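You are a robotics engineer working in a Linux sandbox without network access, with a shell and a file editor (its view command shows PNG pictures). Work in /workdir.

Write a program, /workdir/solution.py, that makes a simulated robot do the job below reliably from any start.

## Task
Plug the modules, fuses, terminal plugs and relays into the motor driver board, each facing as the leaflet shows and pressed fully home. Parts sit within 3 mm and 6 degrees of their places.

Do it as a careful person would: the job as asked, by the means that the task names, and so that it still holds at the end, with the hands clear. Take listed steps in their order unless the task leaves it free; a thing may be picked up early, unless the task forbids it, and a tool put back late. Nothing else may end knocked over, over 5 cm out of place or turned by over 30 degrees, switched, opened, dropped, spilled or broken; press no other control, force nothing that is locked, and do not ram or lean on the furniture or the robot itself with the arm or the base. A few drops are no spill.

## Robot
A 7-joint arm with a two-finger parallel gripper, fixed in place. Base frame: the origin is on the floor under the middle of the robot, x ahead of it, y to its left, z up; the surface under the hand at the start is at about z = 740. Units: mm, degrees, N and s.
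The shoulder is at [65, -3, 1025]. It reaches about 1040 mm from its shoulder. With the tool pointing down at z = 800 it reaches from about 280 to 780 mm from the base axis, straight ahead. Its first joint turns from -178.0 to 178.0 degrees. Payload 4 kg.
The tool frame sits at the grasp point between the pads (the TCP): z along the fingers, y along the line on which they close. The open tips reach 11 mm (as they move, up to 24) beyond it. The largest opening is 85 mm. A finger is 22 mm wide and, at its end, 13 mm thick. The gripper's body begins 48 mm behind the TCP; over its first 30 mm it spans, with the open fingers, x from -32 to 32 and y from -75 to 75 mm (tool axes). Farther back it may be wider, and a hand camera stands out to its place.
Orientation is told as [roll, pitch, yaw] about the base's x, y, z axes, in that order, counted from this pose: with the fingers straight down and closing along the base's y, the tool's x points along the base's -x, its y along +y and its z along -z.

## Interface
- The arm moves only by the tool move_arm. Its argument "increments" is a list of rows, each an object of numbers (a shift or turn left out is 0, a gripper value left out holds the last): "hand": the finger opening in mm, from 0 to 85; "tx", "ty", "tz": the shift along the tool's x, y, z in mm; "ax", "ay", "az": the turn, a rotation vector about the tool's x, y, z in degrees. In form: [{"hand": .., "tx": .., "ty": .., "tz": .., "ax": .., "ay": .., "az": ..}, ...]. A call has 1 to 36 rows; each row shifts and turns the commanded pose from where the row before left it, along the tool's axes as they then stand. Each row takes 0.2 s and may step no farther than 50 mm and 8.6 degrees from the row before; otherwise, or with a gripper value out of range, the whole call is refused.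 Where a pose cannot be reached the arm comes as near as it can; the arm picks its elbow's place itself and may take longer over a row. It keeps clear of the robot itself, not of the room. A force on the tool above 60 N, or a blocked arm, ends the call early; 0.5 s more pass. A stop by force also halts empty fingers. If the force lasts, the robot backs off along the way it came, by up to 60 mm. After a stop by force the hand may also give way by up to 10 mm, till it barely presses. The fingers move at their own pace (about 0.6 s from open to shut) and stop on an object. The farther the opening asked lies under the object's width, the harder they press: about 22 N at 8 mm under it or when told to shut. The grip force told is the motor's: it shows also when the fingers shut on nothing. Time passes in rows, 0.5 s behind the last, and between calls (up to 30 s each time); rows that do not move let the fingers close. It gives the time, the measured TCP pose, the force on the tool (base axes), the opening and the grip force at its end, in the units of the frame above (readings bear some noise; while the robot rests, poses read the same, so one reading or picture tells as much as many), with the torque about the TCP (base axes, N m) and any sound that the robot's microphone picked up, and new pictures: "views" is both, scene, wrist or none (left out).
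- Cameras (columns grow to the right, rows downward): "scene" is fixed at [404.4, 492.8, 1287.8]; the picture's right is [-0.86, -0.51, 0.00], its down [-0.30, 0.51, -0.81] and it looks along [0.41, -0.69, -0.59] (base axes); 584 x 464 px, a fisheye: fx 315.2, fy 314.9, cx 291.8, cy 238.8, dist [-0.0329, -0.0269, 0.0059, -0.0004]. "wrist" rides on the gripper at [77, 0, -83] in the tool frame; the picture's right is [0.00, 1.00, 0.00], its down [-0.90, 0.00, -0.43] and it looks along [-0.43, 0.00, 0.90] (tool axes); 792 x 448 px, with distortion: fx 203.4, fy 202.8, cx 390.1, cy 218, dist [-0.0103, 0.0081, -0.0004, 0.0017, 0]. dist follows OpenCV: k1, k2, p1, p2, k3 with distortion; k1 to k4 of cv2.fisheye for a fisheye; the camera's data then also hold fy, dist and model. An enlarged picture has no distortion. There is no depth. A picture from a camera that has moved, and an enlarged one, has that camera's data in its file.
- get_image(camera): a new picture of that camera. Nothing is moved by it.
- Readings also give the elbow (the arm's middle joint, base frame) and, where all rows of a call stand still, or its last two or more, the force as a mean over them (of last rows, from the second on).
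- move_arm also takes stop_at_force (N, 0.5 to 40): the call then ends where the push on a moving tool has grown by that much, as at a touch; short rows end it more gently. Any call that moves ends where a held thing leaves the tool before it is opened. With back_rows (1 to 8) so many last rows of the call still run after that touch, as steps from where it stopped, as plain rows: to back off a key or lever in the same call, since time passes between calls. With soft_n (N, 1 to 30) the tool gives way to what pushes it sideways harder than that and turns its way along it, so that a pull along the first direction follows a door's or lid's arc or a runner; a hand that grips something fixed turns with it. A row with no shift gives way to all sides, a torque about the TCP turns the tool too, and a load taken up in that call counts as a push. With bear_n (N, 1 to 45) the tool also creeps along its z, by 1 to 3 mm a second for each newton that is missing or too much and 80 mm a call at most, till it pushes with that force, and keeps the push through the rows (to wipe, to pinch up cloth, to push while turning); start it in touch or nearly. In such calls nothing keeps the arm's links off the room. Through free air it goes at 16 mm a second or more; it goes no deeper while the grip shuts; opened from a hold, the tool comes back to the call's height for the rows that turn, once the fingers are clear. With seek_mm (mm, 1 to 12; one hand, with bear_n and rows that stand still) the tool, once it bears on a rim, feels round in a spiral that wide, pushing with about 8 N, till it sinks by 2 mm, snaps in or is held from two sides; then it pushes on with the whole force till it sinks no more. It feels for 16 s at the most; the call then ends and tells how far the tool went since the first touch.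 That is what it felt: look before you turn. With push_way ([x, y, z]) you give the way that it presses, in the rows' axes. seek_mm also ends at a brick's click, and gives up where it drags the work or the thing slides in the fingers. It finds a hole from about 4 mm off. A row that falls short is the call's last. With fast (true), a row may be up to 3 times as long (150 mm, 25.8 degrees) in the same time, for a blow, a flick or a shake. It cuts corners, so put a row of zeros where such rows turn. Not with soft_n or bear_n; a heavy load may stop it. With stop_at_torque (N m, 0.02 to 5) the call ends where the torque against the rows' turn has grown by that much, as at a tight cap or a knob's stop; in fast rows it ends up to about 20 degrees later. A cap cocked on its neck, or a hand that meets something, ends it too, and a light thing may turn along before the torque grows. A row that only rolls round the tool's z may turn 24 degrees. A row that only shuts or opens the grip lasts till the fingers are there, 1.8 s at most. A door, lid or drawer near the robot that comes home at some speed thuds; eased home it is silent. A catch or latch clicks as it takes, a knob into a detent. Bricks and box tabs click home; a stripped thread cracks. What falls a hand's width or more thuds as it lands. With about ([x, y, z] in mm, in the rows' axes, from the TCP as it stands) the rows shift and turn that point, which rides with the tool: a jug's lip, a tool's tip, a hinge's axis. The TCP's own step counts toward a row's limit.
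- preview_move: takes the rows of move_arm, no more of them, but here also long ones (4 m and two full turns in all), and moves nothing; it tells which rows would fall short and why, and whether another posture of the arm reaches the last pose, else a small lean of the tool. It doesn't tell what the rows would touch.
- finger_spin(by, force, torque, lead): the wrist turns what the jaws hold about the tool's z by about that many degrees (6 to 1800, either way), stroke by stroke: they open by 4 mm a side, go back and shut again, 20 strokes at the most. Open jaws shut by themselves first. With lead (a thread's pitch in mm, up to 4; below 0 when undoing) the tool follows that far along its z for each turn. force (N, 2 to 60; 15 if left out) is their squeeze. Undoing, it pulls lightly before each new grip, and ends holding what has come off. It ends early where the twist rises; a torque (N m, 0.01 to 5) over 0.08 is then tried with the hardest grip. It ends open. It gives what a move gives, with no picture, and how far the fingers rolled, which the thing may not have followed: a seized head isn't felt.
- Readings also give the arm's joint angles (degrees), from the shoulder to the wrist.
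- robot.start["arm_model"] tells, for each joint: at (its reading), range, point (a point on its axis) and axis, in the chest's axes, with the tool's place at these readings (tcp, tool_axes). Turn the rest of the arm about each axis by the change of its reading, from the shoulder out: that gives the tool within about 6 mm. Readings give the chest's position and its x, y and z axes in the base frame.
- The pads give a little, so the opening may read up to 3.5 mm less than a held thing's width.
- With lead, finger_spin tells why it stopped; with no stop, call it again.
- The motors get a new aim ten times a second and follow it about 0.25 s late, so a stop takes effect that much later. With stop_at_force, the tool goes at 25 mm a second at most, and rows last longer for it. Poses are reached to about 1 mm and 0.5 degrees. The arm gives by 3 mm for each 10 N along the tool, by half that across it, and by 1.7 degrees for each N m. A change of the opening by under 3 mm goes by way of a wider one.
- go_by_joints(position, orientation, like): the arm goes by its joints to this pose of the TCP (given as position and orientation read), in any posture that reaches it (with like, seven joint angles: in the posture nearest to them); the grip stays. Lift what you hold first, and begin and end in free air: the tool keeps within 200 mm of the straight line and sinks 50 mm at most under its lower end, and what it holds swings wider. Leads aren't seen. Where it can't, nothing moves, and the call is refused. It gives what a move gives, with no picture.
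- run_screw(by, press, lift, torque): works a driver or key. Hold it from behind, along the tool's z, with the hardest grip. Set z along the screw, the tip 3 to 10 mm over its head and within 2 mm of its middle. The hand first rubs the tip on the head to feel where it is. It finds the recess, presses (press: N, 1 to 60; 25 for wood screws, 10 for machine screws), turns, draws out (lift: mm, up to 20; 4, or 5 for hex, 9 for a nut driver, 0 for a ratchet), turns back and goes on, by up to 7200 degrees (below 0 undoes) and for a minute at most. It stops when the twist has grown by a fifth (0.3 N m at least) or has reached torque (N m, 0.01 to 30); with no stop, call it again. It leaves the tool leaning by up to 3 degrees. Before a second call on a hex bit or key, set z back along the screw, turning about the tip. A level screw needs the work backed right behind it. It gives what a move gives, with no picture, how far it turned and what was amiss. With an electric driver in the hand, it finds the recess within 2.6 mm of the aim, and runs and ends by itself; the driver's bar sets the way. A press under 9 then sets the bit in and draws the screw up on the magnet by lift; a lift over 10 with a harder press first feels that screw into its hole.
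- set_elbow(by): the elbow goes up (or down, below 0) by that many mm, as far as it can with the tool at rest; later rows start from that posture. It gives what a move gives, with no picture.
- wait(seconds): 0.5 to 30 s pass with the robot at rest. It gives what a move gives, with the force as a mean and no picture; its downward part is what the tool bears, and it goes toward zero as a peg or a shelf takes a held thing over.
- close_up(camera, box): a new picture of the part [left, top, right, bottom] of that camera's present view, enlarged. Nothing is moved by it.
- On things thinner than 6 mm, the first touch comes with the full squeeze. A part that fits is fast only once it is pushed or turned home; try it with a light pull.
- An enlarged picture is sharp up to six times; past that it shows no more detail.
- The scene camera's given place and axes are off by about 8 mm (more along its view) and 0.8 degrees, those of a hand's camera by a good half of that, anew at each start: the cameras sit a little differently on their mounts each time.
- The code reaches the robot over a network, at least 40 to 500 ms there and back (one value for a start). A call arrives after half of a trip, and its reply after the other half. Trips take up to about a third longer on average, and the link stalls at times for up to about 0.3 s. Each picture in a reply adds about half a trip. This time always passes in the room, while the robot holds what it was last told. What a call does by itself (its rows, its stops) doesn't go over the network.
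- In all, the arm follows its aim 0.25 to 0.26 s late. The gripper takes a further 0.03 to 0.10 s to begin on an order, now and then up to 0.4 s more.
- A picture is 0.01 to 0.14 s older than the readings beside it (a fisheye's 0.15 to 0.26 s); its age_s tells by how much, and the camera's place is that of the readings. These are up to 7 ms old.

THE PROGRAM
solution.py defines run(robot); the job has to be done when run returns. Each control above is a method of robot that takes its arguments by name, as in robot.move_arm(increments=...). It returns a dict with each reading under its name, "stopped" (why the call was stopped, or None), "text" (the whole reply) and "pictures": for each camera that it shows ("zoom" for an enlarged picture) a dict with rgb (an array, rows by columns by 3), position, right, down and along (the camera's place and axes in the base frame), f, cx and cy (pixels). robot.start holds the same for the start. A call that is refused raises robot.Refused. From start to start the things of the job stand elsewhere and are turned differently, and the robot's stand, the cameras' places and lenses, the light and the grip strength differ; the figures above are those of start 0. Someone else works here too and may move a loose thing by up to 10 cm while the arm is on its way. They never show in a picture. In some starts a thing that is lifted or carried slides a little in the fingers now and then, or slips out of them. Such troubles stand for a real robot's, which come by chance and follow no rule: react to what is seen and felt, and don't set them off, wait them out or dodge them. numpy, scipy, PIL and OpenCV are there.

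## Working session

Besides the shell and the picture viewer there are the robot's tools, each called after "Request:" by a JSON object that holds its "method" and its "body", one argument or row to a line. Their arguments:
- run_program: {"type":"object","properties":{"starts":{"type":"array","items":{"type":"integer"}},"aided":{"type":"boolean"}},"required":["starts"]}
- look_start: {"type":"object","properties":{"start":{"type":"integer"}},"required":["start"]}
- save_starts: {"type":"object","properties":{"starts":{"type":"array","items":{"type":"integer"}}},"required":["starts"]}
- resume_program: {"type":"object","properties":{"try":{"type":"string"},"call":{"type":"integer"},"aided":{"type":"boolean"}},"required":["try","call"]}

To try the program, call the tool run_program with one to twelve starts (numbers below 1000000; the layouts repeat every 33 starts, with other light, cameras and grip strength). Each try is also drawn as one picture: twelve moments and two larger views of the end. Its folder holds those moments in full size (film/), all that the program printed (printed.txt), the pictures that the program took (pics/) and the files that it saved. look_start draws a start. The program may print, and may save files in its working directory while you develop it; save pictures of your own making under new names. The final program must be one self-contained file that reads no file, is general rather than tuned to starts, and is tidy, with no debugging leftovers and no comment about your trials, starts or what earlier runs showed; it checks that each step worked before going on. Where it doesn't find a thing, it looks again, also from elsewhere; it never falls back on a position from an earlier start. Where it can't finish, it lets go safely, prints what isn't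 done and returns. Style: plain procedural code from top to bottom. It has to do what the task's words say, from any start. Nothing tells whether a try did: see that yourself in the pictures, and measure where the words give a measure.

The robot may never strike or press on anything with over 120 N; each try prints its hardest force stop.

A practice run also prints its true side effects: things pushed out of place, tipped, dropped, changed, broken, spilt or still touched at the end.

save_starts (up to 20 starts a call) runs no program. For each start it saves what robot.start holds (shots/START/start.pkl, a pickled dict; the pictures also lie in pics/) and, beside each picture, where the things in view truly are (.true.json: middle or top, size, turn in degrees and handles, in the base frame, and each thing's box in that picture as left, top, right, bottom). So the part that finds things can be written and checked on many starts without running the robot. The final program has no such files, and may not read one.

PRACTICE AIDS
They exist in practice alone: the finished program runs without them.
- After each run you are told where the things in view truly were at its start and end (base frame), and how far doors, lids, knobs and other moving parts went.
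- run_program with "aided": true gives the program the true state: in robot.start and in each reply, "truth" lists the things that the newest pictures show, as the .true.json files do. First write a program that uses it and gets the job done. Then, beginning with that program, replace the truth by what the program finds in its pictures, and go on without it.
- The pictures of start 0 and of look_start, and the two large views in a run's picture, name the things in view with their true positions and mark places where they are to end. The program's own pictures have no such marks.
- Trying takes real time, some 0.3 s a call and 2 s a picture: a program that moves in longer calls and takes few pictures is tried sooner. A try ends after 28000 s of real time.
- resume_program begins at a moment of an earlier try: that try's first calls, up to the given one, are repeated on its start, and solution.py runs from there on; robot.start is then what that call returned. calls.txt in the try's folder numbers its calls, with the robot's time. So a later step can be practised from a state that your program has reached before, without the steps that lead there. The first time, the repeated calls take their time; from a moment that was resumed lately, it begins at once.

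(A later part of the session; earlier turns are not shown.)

View /workdir/m.png

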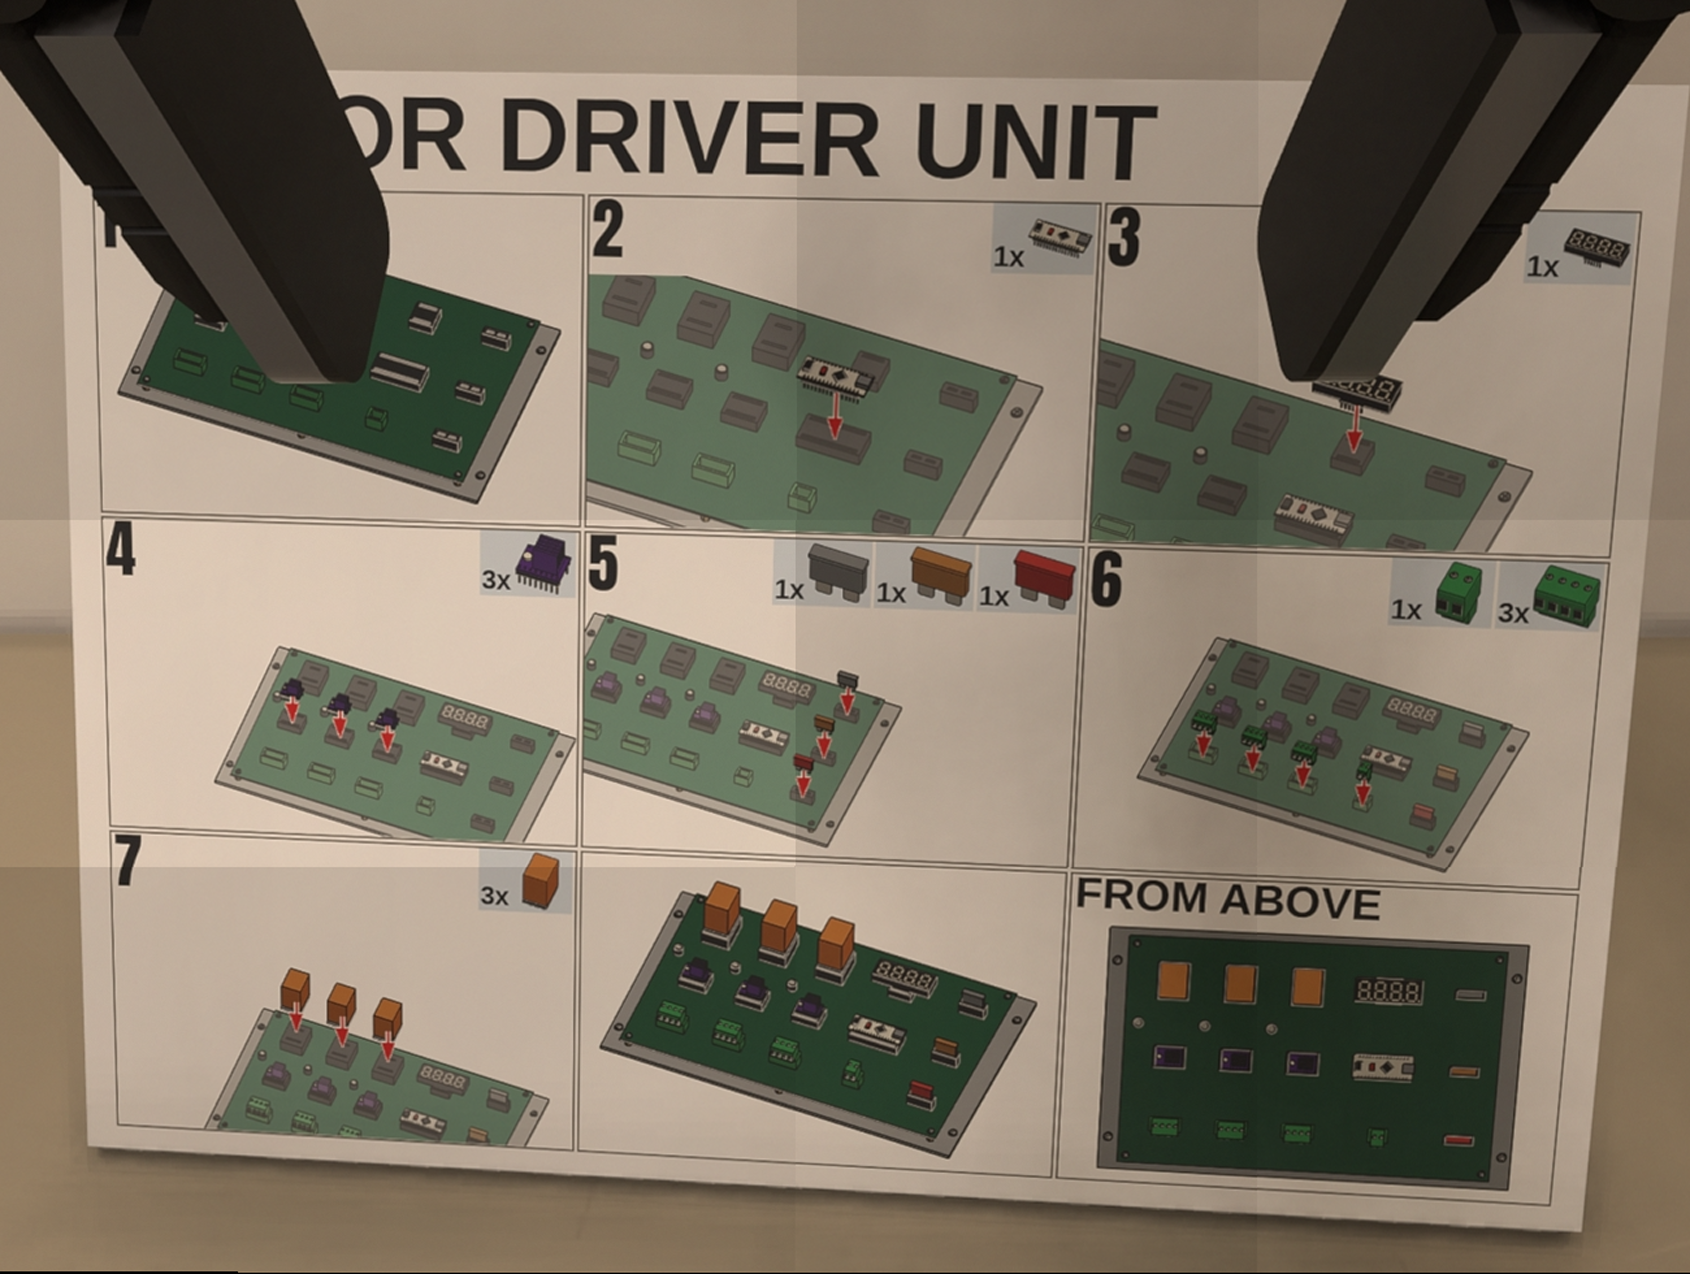

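Request:
{"method": "run_program", "body": {
  "starts": [28,29,30,31,32]
}}

```text
start 28: the program ran to its end; ended at 1427 s after 873 calls; force stops 0; side effects: none; picture: runs/039_start28/film.png
truly, at the start (base frame, mm): plug-in relay middle [704.0, 353.0, 761.0], turned -144.0 degrees; plug-in relay middle [353.0, 251.0, 761.0], turned -8.0 degrees; plug-in relay middle [403.0, -23.0, 761.0], turned -21.0 degrees; stepper driver middle [437.0, 325.0, 751.0], turned 157.0 degrees; stepper driver middle [599.0, 351.0, 755.0], turned 109.0 degrees; stepper driver middle [388.0, 170.0, 751.0], turned -60.0 degrees; wide terminal plug middle [451.0, 182.0, 747.0], turned 67.0 degrees; wide terminal plug middle [682.0, -238.0, 750.0], turned -147.0 degrees; wide terminal plug middle [540.0, -47.0, 750.0], turned 47.0 degrees; display module middle [428.0, -211.0, 749.0], turned 171.0 degrees; processor module middle [755.0, 504.0, 747.0], turned -151.0 degrees; narrow terminal plug middle [420.0, 210.0, 750.0], turned 109.0 degrees; red blade fuse middle [365.0, 460.0, 742.0], turned 63.0 degrees; brown blade fuse middle [717.0, -160.0, 742.0], turned 148.0 degrees; grey blade fuse middle [611.0, 296.0, 745.0], turned -170.0 degrees; leaflet middle [861.0, 199.0, 873.0], turned -84.0 degrees
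truly, at the end (base frame, mm): plug-in relay middle [621.0, 180.0, 780.0], turned -90.0 degrees; plug-in relay middle [621.0, 130.0, 780.0], turned -91.0 degrees; plug-in relay middle [621.0, 230.0, 780.0], turned -90.0 degrees; stepper driver middle [561.0, 130.0, 767.0], turned -90.0 degrees; stepper driver middle [561.0, 180.0, 767.0], turned -90.0 degrees; stepper driver middle [561.0, 230.0, 767.0], turned -90.0 degrees; wide terminal plug middle [505.0, 180.0, 767.0], turned -90.0 degrees; wide terminal plug middle [505.0, 130.0, 767.0], turned -91.0 degrees; wide terminal plug middle [505.0, 230.0, 766.0], turned -89.0 degrees; display module middle [621.0, 70.0, 765.0], turned -90.0 degrees; processor module middle [561.0, 70.0, 763.0], turned -90.0 degrees; narrow terminal plug middle [505.0, 70.0, 766.0], turned -89.0 degrees; red blade fuse middle [507.0, 10.0, 767.0], turned -90.0 degrees; brown blade fuse middle [561.0, 10.0, 767.0], turned -90.0 degrees; grey blade fuse middle [621.0, 10.0, 768.0], turned -90.0 degrees; leaflet middle [861.0, 199.0, 873.0], turned -84.0 degrees
All parts are home.

start 29: the program ran to its end; ended at 1452 s after 901 calls; force stops 0; side effects: none; picture: runs/039_start29/film.png
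truly, at the start (base frame, mm): plug-in relay middle [665.0, 375.0, 765.0], turned 57.0 degrees; plug-in relay middle [482.0, 131.0, 754.0], turned 85.0 degrees; plug-in relay middle [585.0, -314.0, 765.0], turned -64.0 degrees; stepper driver middle [600.0, 432.0, 751.0], turned -60.0 degrees; stepper driver middle [777.0, 278.0, 751.0], turned -83.0 degrees; stepper driver middle [761.0, -41.0, 751.0], turned -110.0 degrees; wide terminal plug middle [585.0, 193.0, 747.0], turned 6.0 degrees; wide terminal plug middle [455.0, -40.0, 750.0], turned -65.0 degrees; wide terminal plug middle [744.0, -77.0, 750.0], turned -177.0 degrees; display module middle [473.0, -101.0, 749.0], turned -69.0 degrees; processor module middle [739.0, 110.0, 747.0], turned 144.0 degrees; narrow terminal plug middle [450.0, 122.0, 747.0], turned -146.0 degrees; red blade fuse middle [483.0, 366.0, 742.0], turned -142.0 degrees; brown blade fuse middle [645.0, -274.0, 746.0], turned -106.0 degrees; grey blade fuse middle [782.0, 406.0, 742.0], turned -37.0 degrees
truly, at the end (base frame, mm): plug-in relay middle [671.0, 80.0, 780.0], turned -89.0 degrees; plug-in relay middle [671.0, 130.0, 780.0], turned -91.0 degrees; plug-in relay middle [671.0, 30.0, 780.0], turned -90.0 degrees; stepper driver middle [611.0, 30.0, 767.0], turned -90.0 degrees; stepper driver middle [611.0, 80.0, 767.0], turned -90.0 degrees; stepper driver middle [611.0, 130.0, 767.0], turned -90.0 degrees; wide terminal plug middle [555.0, 130.0, 766.0], turned -89.0 degrees; wide terminal plug middle [555.0, 30.0, 767.0], turned -91.0 degrees; wide terminal plug middle [555.0, 80.0, 766.0], turned -90.0 degrees; display module middle [671.0, -30.0, 765.0], turned -90.0 degrees; processor module middle [611.0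, -31.0, 763.0], turned -90.0 degrees; narrow terminal plug middle [555.0, -30.0, 766.0], turned -90.0 degrees; red blade fuse middle [557.0, -90.0, 767.0], turned -90.0 degrees; brown blade fuse middle [611.0, -90.0, 767.0], turned -90.0 degrees; grey blade fuse middle [671.0, -90.0, 767.0], turned 90.0 degrees; leaflet middle [897.0, 29.0, 873.0], turned -87.0 degrees
MOTOR 1: the fingers didn't close on it as planned
All parts are home.

start 30: the program ran to its end; ended at 1503 s after 958 calls; force stops 0; side effects: none; picture: runs/039_start30/film.png
truly, at the start (base frame, mm): plug-in relay middle [583.0, 309.0, 755.0], turned 100.0 degrees; plug-in relay middle [326.0, 133.0, 761.0], turned 152.0 degrees; plug-in relay middle [636.0, -68.0, 765.0], turned -72.0 degrees; stepper driver middle [528.0, 382.0, 755.0], turned -15.0 degrees; stepper driver middle [411.0, -149.0, 751.0], turned -146.0 degrees; wide terminal plug middle [533.0, 560.0, 750.0], turned 168.0 degrees; wide terminal plug middle [560.0, -47.0, 750.0], turned 1.0 degrees; wide terminal plug middle [687.0, 152.0, 750.0], turned 75.0 degrees; display module middle [620.0, -250.0, 749.0], turned -178.0 degrees; processor module middle [671.0, 288.0, 747.0], turned 137.0 degrees; narrow terminal plug middle [445.0, 381.0, 750.0], turned 123.0 degrees; red blade fuse middle [695.0, 527.0, 742.0], turned -162.0 degrees; brown blade fuse middle [397.0, -62.0, 742.0], turned 137.0 degrees; grey blade fuse middle [455.0, 293.0, 742.0], turned -114.0 degrees
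truly, at the end (base frame, mm): plug-in relay middle [621.0, 130.0, 780.0], turned -92.0 degrees; plug-in relay middle [621.0, 180.0, 780.0], turned -90.0 degrees; plug-in relay middle [621.0, 230.0, 780.0], turned -90.0 degrees; stepper driver middle [561.0, 180.0, 767.0], turned -90.0 degrees; stepper driver middle [561.0, 130.0, 767.0], turned -90.0 degrees; stepper driver middle [561.0, 230.0, 767.0], turned -90.0 degrees; wide terminal plug middle [505.0, 130.0, 766.0], turned -91.0 degrees; wide terminal plug middle [505.0, 230.0, 766.0], turned -90.0 degrees; wide terminal plug middle [505.0, 180.0, 767.0], turned -90.0 degrees; display module middle [621.0, 70.0, 765.0], turned -90.0 degrees; processor module middle [561.0, 70.0, 763.0], turned -90.0 degrees; narrow terminal plug middle [505.0, 70.0, 766.0], turned -91.0 degrees; red blade fuse middle [507.0, 10.0, 767.0], turned -90.0 degrees; brown blade fuse middle [561.0, 10.0, 767.0], turned -90.0 degrees; grey blade fuse middle [621.0, 10.0, 767.0], turned -90.0 degrees; leaflet middle [845.0, 224.0, 873.0], turned -97.0 degrees
DRIVER 3: it isn't where it was
All parts are home.

start 31: the program ran to its end; ended at 1306 s after 829 calls; force stops 0; side effects: none; picture: runs/039_start31/film.png
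truly, at the start (base frame, mm): plug-in relay middle [692.0, 138.0, 761.0], turned 113.0 degrees; plug-in relay middle [390.0, 188.0, 761.0], turned 115.0 degrees; plug-in relay middle [404.0, -116.0, 761.0], turned -103.0 degrees; stepper driver middle [648.0, 399.0, 755.0], turned 162.0 degrees; stepper driver middle [446.0, 566.0, 751.0], turned -33.0 degrees; stepper driver middle [412.0, 8.0, 751.0], turned -145.0 degrees; wide terminal plug middle [682.0, 182.0, 747.0], turned 80.0 degrees; wide terminal plug middle [380.0, 116.0, 750.0], turned 130.0 degrees; wide terminal plug middle [523.0, -48.0, 750.0], turned 102.0 degrees; display module middle [492.0, -203.0, 753.0], turned -67.0 degrees; processor module middle [538.0, 398.0, 753.0], turned 14.0 degrees; narrow terminal plug middle [434.0, 429.0, 750.0], turned -62.0 degrees; red blade fuse middle [394.0, 255.0, 742.0], turned -147.0 degrees; brown blade fuse middle [693.0, -21.0, 742.0], turned 64.0 degrees; grey blade fuse middle [357.0, 404.0, 742.0], turned -77.0 degrees
truly, at the end (base frame, mm): plug-in relay middle [621.0, 180.0, 780.0], turned -90.0 degrees; plug-in relay middle [621.0, 230.0, 780.0], turned -90.0 degrees; plug-in relay middle [621.0, 130.0, 780.0], turned -90.0 degrees; stepper driver middle [561.0, 180.0, 767.0], turned -90.0 degrees; stepper driver middle [561.0, 130.0, 767.0], turned -90.0 degrees; stepper driver middle [561.0, 230.0, 767.0], turned -90.0 degrees; wide terminal plug middle [505.0, 130.0, 766.0], turned -89.0 degrees; wide terminal plug middle [505.0, 180.0, 766.0], turned -90.0 degrees; wide terminal plug middle [505.0, 230.0, 766.0], turned -89.0 degrees; display module middle [621.0, 70.0, 765.0], turned -90.0 degrees; processor module middle [561.0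, 70.0, 763.0], turned -90.0 degrees; narrow terminal plug middle [505.0, 70.0, 766.0], turned -89.0 degrees; red blade fuse middle [507.0, 10.0, 767.0], turned -90.0 degrees; brown blade fuse middle [561.0, 10.0, 767.0], turned -90.0 degrees; grey blade fuse middle [621.0, 10.0, 767.0], turned 90.0 degrees; leaflet middle [861.0, 117.0, 873.0], turned -101.0 degrees
PROCESSOR: the fingers didn't close on it as planned
All parts are home.

start 32: the program ran to its end; ended at 3072 s after 1359 calls; force stops 0; side effects: none; picture: runs/039_start32/film.png
truly, at the start (base frame, mm): plug-in relay middle [644.0, 252.0, 765.0], turned 98.0 degrees; plug-in relay middle [406.0, 434.0, 761.0], turned 138.0 degrees; plug-in relay middle [744.0, -188.0, 761.0], turned 141.0 degrees; stepper driver middle [447.0, 148.0, 751.0], turned -142.0 degrees; stepper driver middle [645.0, 395.0, 755.0], turned 103.0 degrees; stepper driver middle [510.0, -154.0, 747.0], turned 93.0 degrees; wide terminal plug middle [465.0, 209.0, 750.0], turned 149.0 degrees; wide terminal plug middle [396.0, -31.0, 750.0], turned 11.0 degrees; wide terminal plug middle [611.0, -197.0, 754.0], turned 152.0 degrees; display module middle [771.0, -118.0, 749.0], turned 107.0 degrees; processor module middle [727.0, 263.0, 746.0], turned -114.0 degrees; narrow terminal plug middle [470.0, 43.0, 750.0], turned -177.0 degrees; red blade fuse middle [739.0, 406.0, 742.0], turned -50.0 degrees; brown blade fuse middle [660.0, -320.0, 742.0], turned -56.0 degrees; grey blade fuse middle [722.0, 50.0, 744.0], turned -59.0 degrees; leaflet middle [917.0, 79.0, 873.0], turned -88.0 degrees
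truly, at the end (base frame, mm): plug-in relay middle [671.0, 180.0, 780.0], turned -90.0 degrees; plug-in relay middle [671.0, 130.0, 780.0], turned -90.0 degrees; plug-in relay middle [671.0, 80.0, 780.0], turned -90.0 degrees; stepper driver middle [611.0, 130.0, 767.0], turned -90.0 degrees; stepper driver middle [611.0, 80.0, 767.0], turned -90.0 degrees; stepper driver middle [611.0, 180.0, 767.0], turned -90.0 degrees; wide terminal plug middle [555.0, 130.0, 766.0], turned -89.0 degrees; wide terminal plug middle [555.0, 180.0, 766.0], turned -91.0 degrees; wide terminal plug middle [555.0, 80.0, 767.0], turned -89.0 degrees; display module middle [671.0, 20.0, 765.0], turned -90.0 degrees; processor module middle [611.0, 20.0, 763.0], turned -90.0 degrees; narrow terminal plug middle [555.0, 20.0, 766.0], turned -90.0 degrees; red blade fuse middle [557.0, -40.0, 767.0], turned -90.0 degrees; brown blade fuse middle [611.0, -40.0, 767.0], turned -90.0 degrees; grey blade fuse middle [671.0, -40.0, 767.0], turned 90.0 degrees; leaflet middle [917.0, 79.0, 873.0], turned -88.0 degrees
DISPLAY: it slipped out of the fingers
MOTOR 2: it slipped out of the fingers
All parts are home.
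```

```bash
cd /workdir; cp solution.py solution_v8_tested.txt; python3 - <<'E'
import cv2,glob,numpy as np,json
r='runs/039_start32'
T={int(l.split()[0]):float(l.split()[1]) for l in open(r+'/calls.txt')}
f=sorted(glob.glob(f'{r}/pics/*_zoom.png'),key=lambda s:int(s.split('/')[-1].split('_')[0]))
print(len(f))
ims=[]
for x in f[44:]:
    n=int(x.split('/')[-1].split('_')[0]); im=cv2.resize(cv2.imread(x)[:,110:-110],(160,125)); cv2.putText(im,'%d'%T.get(n,0),(2,12),0,.45,(0,255,255),1); ims.append(im)
while len(ims)%12: ims.append(ims[0]*0)
M=np.vstack([np.hstack(ims[i:i+12]) for i in range(0,len(ims),12)]); cv2.imwrite('m.png',M); print(M.shape)
E
```

```text
230
(2000, 1920, 3)
```

View /workdir/m.png

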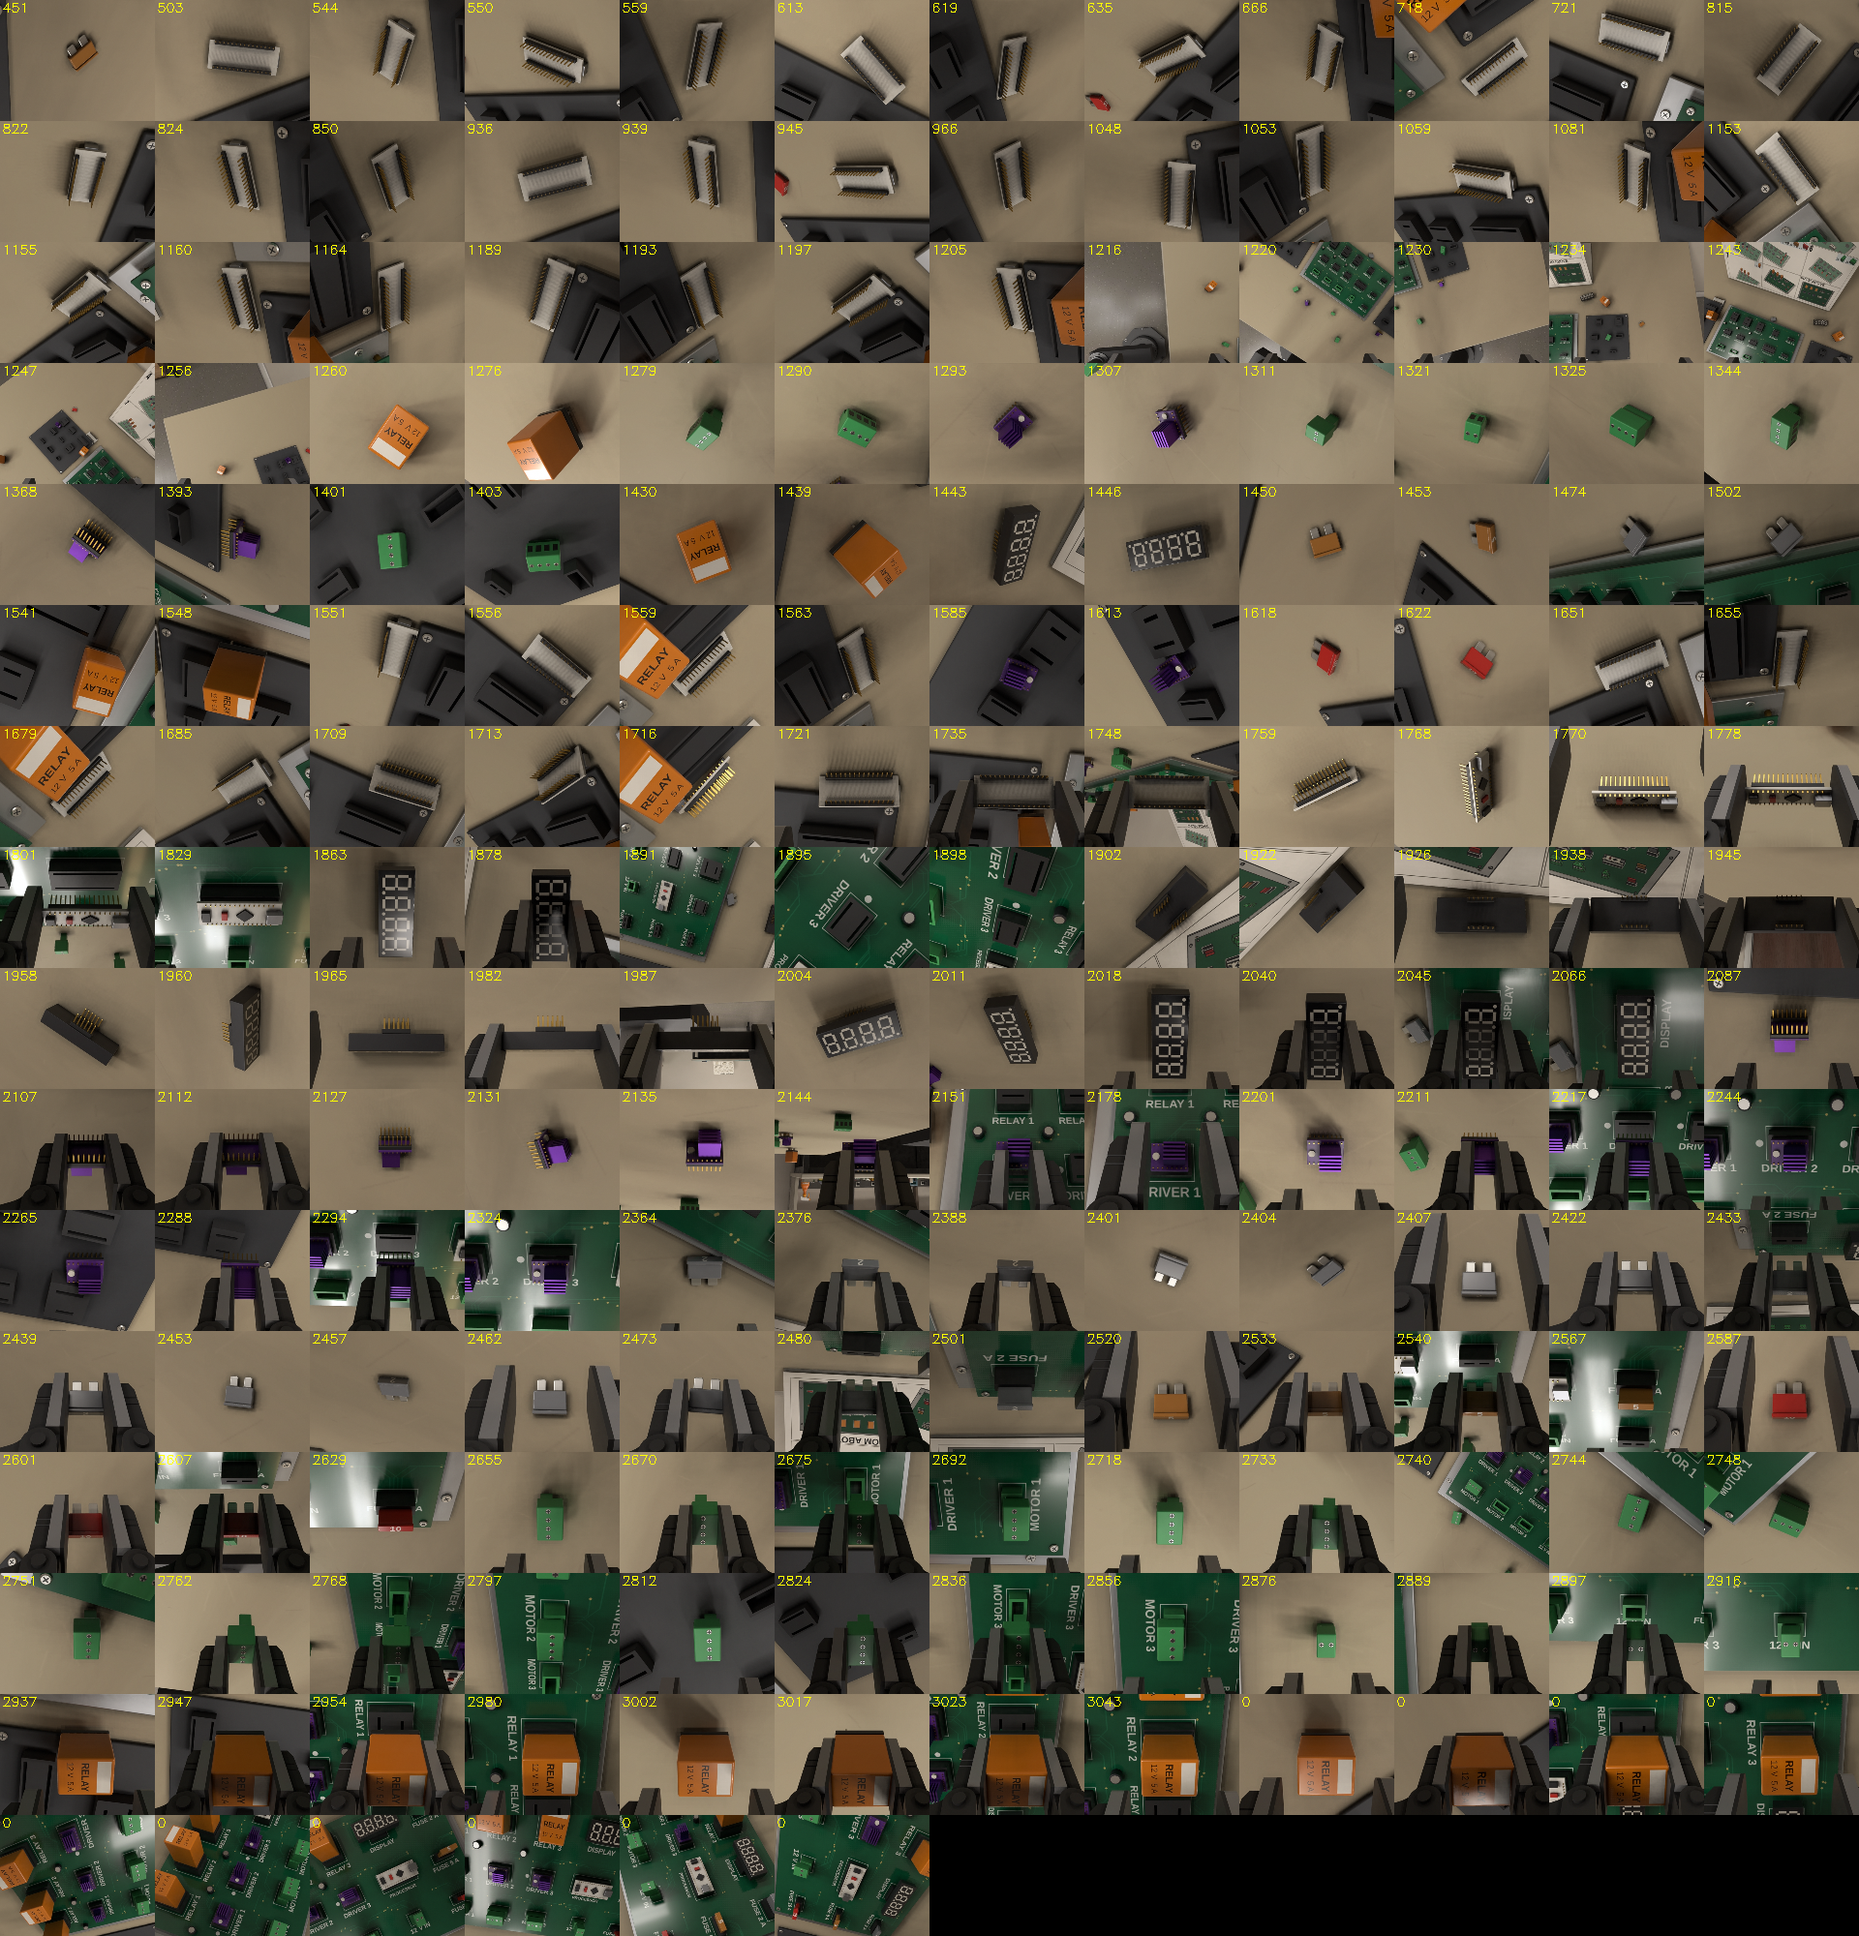

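```bash
cd /workdir && cmp solution.py solution_v8_tested.txt && echo same && wc -l solution.py && ls src dev
```

```text
same
2421 solution.py
dev:
ba.py
base.py
build.sh
cal3.pkl
cal3b.pkl
colours.pkl
ed.py
errs.py
fin.py
fit.py
fitboard.py
fitparts.py
fittray.py
geo2.py
geo3.py
geo4.py
kin.py
leaf.py
learn.py
learn2.py
lib.py
mont.py
mos.py
mos2.py
q1.py
q2.py
q3.py
q4.py
q5.py
q6.py
q7.py
q8.py
summ.sh
t1.py
t10.py
t11.py
t12.py
t12b.py
t13.py
t14.py
t15.py
t16.py
t17.py
t18.py
t19.py
t2.py
t20.py
t21.py
t22.py
t23.py
t24.py
t25.py
t26.py
t27.py
t28.py
t29.py
t3.py
t30.py
t31.py
t32.py
t33.py
t34.py
t35.py
t36.py
t37.py
t38.py
t39.py
t4.py
t5.py
t6.py
t7.py
t8.py
t9.py
trace.py
x1.py
x2.py
x_back.py
x_common.py
x_drag.py
x_drop.py
x_far.py
x_hand.py
x_ins.py
x_push.py
x_push2.py
x_read.py
x_seat.py
x_truth.py
x_unw.py

src:
10_models.py
20_geometry.py
30_vision.py
40_motion.py
50_find.py
60_plan.py
70_work.py
```

```bash
cd /workdir && grep -n "^def \|^class " solution.py | wc -l && grep -n -i "start [0-9]\|trial\|earlier run\|debug\|open(\|pickle\|truth\|TODO" solution.py | head -20; sed -n 1,80p solution.py
```

```text
174
429:        todo = np.flatnonzero(strain > abs(roll) / 35)
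430:        if not len(todo):
432:        angles, fine = joint_angles(poses[todo], roll)
436:        better = cost < strain[todo]
437:        best[todo[better]], strain[todo[better]] = angles[better], cost[better]
731:            trials = twisted(np.repeat(poses, tries, axis=0), pivot, steps @ freedom.T)
732:            scores = score(trials)
735:            poses[better], values[better] = trials[best[better]], scores[best[better]]
1861:    return next(seat_of(spot) for spot in job.todo + PLACES if spot[1] == part.name)
2371:    for spot in [spot for spot in PLACES if spot not in job.todo]:
2382:            job.todo.append(spot)
2390:    job.todo, job.snapped, job.surveys, job.toppled = list(PLACES), False, 0, Counter()
2410:            for spot in list(job.todo):
2412:                    job.todo.remove(spot)
2414:            if not job.todo:
2420:    left = ", ".join(spot[0] for spot in job.todo)
"""Plug the modules, fuses, terminal plugs and relays into the motor driver board.

The hand camera surveys the table and is calibrated on the board's print. Each part is then
located by fitting a box model to close views, gripped (and set down and gripped anew if it
lies awkwardly), measured in the fingers, felt into its socket, pressed home and inspected.
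Units are mm, degrees and N. A pose is a 4 x 4 matrix in the robot's base frame.
"""
import itertools
from collections import Counter
from functools import lru_cache
from types import SimpleNamespace

import cv2
import numpy as np
from scipy.optimize import least_squares
from scipy.spatial import ConvexHull
from scipy.spatial.transform import Rotation

job = SimpleNamespace()  # the robot, its last readings and what is known of the table

# ---------------------------------------------------------------------------------------------
# What the things look like
# ---------------------------------------------------------------------------------------------

# Colours relative to the table top, in log units: mean (brightness, red - green, blue - green),
# spread of these three, and how the last two follow the brightness.
COLOURS = {
    "table": (-0.08, 0.00, 0.00, 0.22, 0.020, 0.025, -0.04, 0.04),
    "tray": (-0.78, -0.09, 0.19, 0.22, 0.025, 0.030, -0.02, 0.04),
    "socket": (-1.00, -0.08, 0.17, 0.33, 0.040, 0.040, 0.00, 0.05),
    "board": (-0.85, -0.69, -0.13, 0.28, 0.170, 0.060, 0.64, 0.26),
    "plate": (-0.15, -0.09, 0.16, 0.32, 0.035, 0.030, 0.01, 0.08),
    "black": (-1.28, -0.04, 0.11, 0.33, 0.045, 0.075, -0.04, 0.10),
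    "white": (0.27, -0.06, 0.12, 0.23, 0.025, 0.030, -0.04, 0.07),
    "orange": (-0.60, 0.43, -0.68, 0.35, 0.075, 0.230, -0.10, 0.28),
    "brown": (-0.44, 0.28, -0.40, 0.32, 0.065, 0.140, -0.10, 0.24),
    "red": (-0.61, 0.98, 0.07, 0.33, 0.250, 0.060, -0.44, 0.15),
    "grey": (-0.22, -0.08, 0.18, 0.32, 0.025, 0.030, -0.04, 0.07),
    "purple": (-1.00, 0.50, 1.00, 0.45, 0.170, 0.250, -0.14, -0.16),
    "green": (-0.64, -0.70, -0.34, 0.36, 0.140, 0.070, -0.05, 0.14),
    "gold": (-0.95, 0.14, -0.37, 0.45, 0.090, 0.250, -0.07, 0.04),
    "steel": (-0.10, -0.06, 0.12, 0.45, 0.055, 0.055, -0.04, 0.08),
}
COLOUR = {name: index for index, name in enumerate(COLOURS)}
ANY_COLOUR = len(COLOURS)


def box(x, y, length, width, low, high):
    """The lowest and the highest corner of a box that is centred on (x, y)."""
    return [[x - length / 2, y - width / 2, low], [x + length / 2, y + width / 2, high]]


def corners(boxes):
    picks = np.array(list(itertools.product((0, 1), repeat=3)))
    return boxes[..., picks, np.arange(3)]


def model(pieces):
    """A model from (box, colour, edge radius) pieces; a radius of None marks unreliable edges."""
    boxes = np.array([piece[0] for piece in pieces], float)
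    return SimpleNamespace(
        boxes=boxes,
        colours=np.array([COLOUR[piece[1]] for piece in pieces]),
        radii=np.array([np.nan if piece[2] is None else piece[2] for piece in pieces]),
        middle=(boxes[:, 0].min(0) + boxes[:, 1].max(0)) / 2)


def part_kind(sign, socket, grips, others, pieces, symmetric=False, press=None):
    """A kind of part. Its origin is where it meets the socket's top, its axes are the board's.

    Its sign is a colour and about how much of it shows from afar. The fingers may close on the
    `grips` boxes; with the `others` they make up its solid shape. `press` is the opening with
    which the fingertips press it home and the height at which they meet it.
    """
    kind = model(pieces)
    (kind.colour, kind.area), kind.socket, kind.symmetric = sign, socket, symmetric
    kind.grips = np.array(grips, float)
    kind.solid = np.array(grips + others, float)
    kind.hull = corners(kind.solid).reshape(-1, 3)
    kind.pin_length = -kind.solid[:, 0, 2].min()
```

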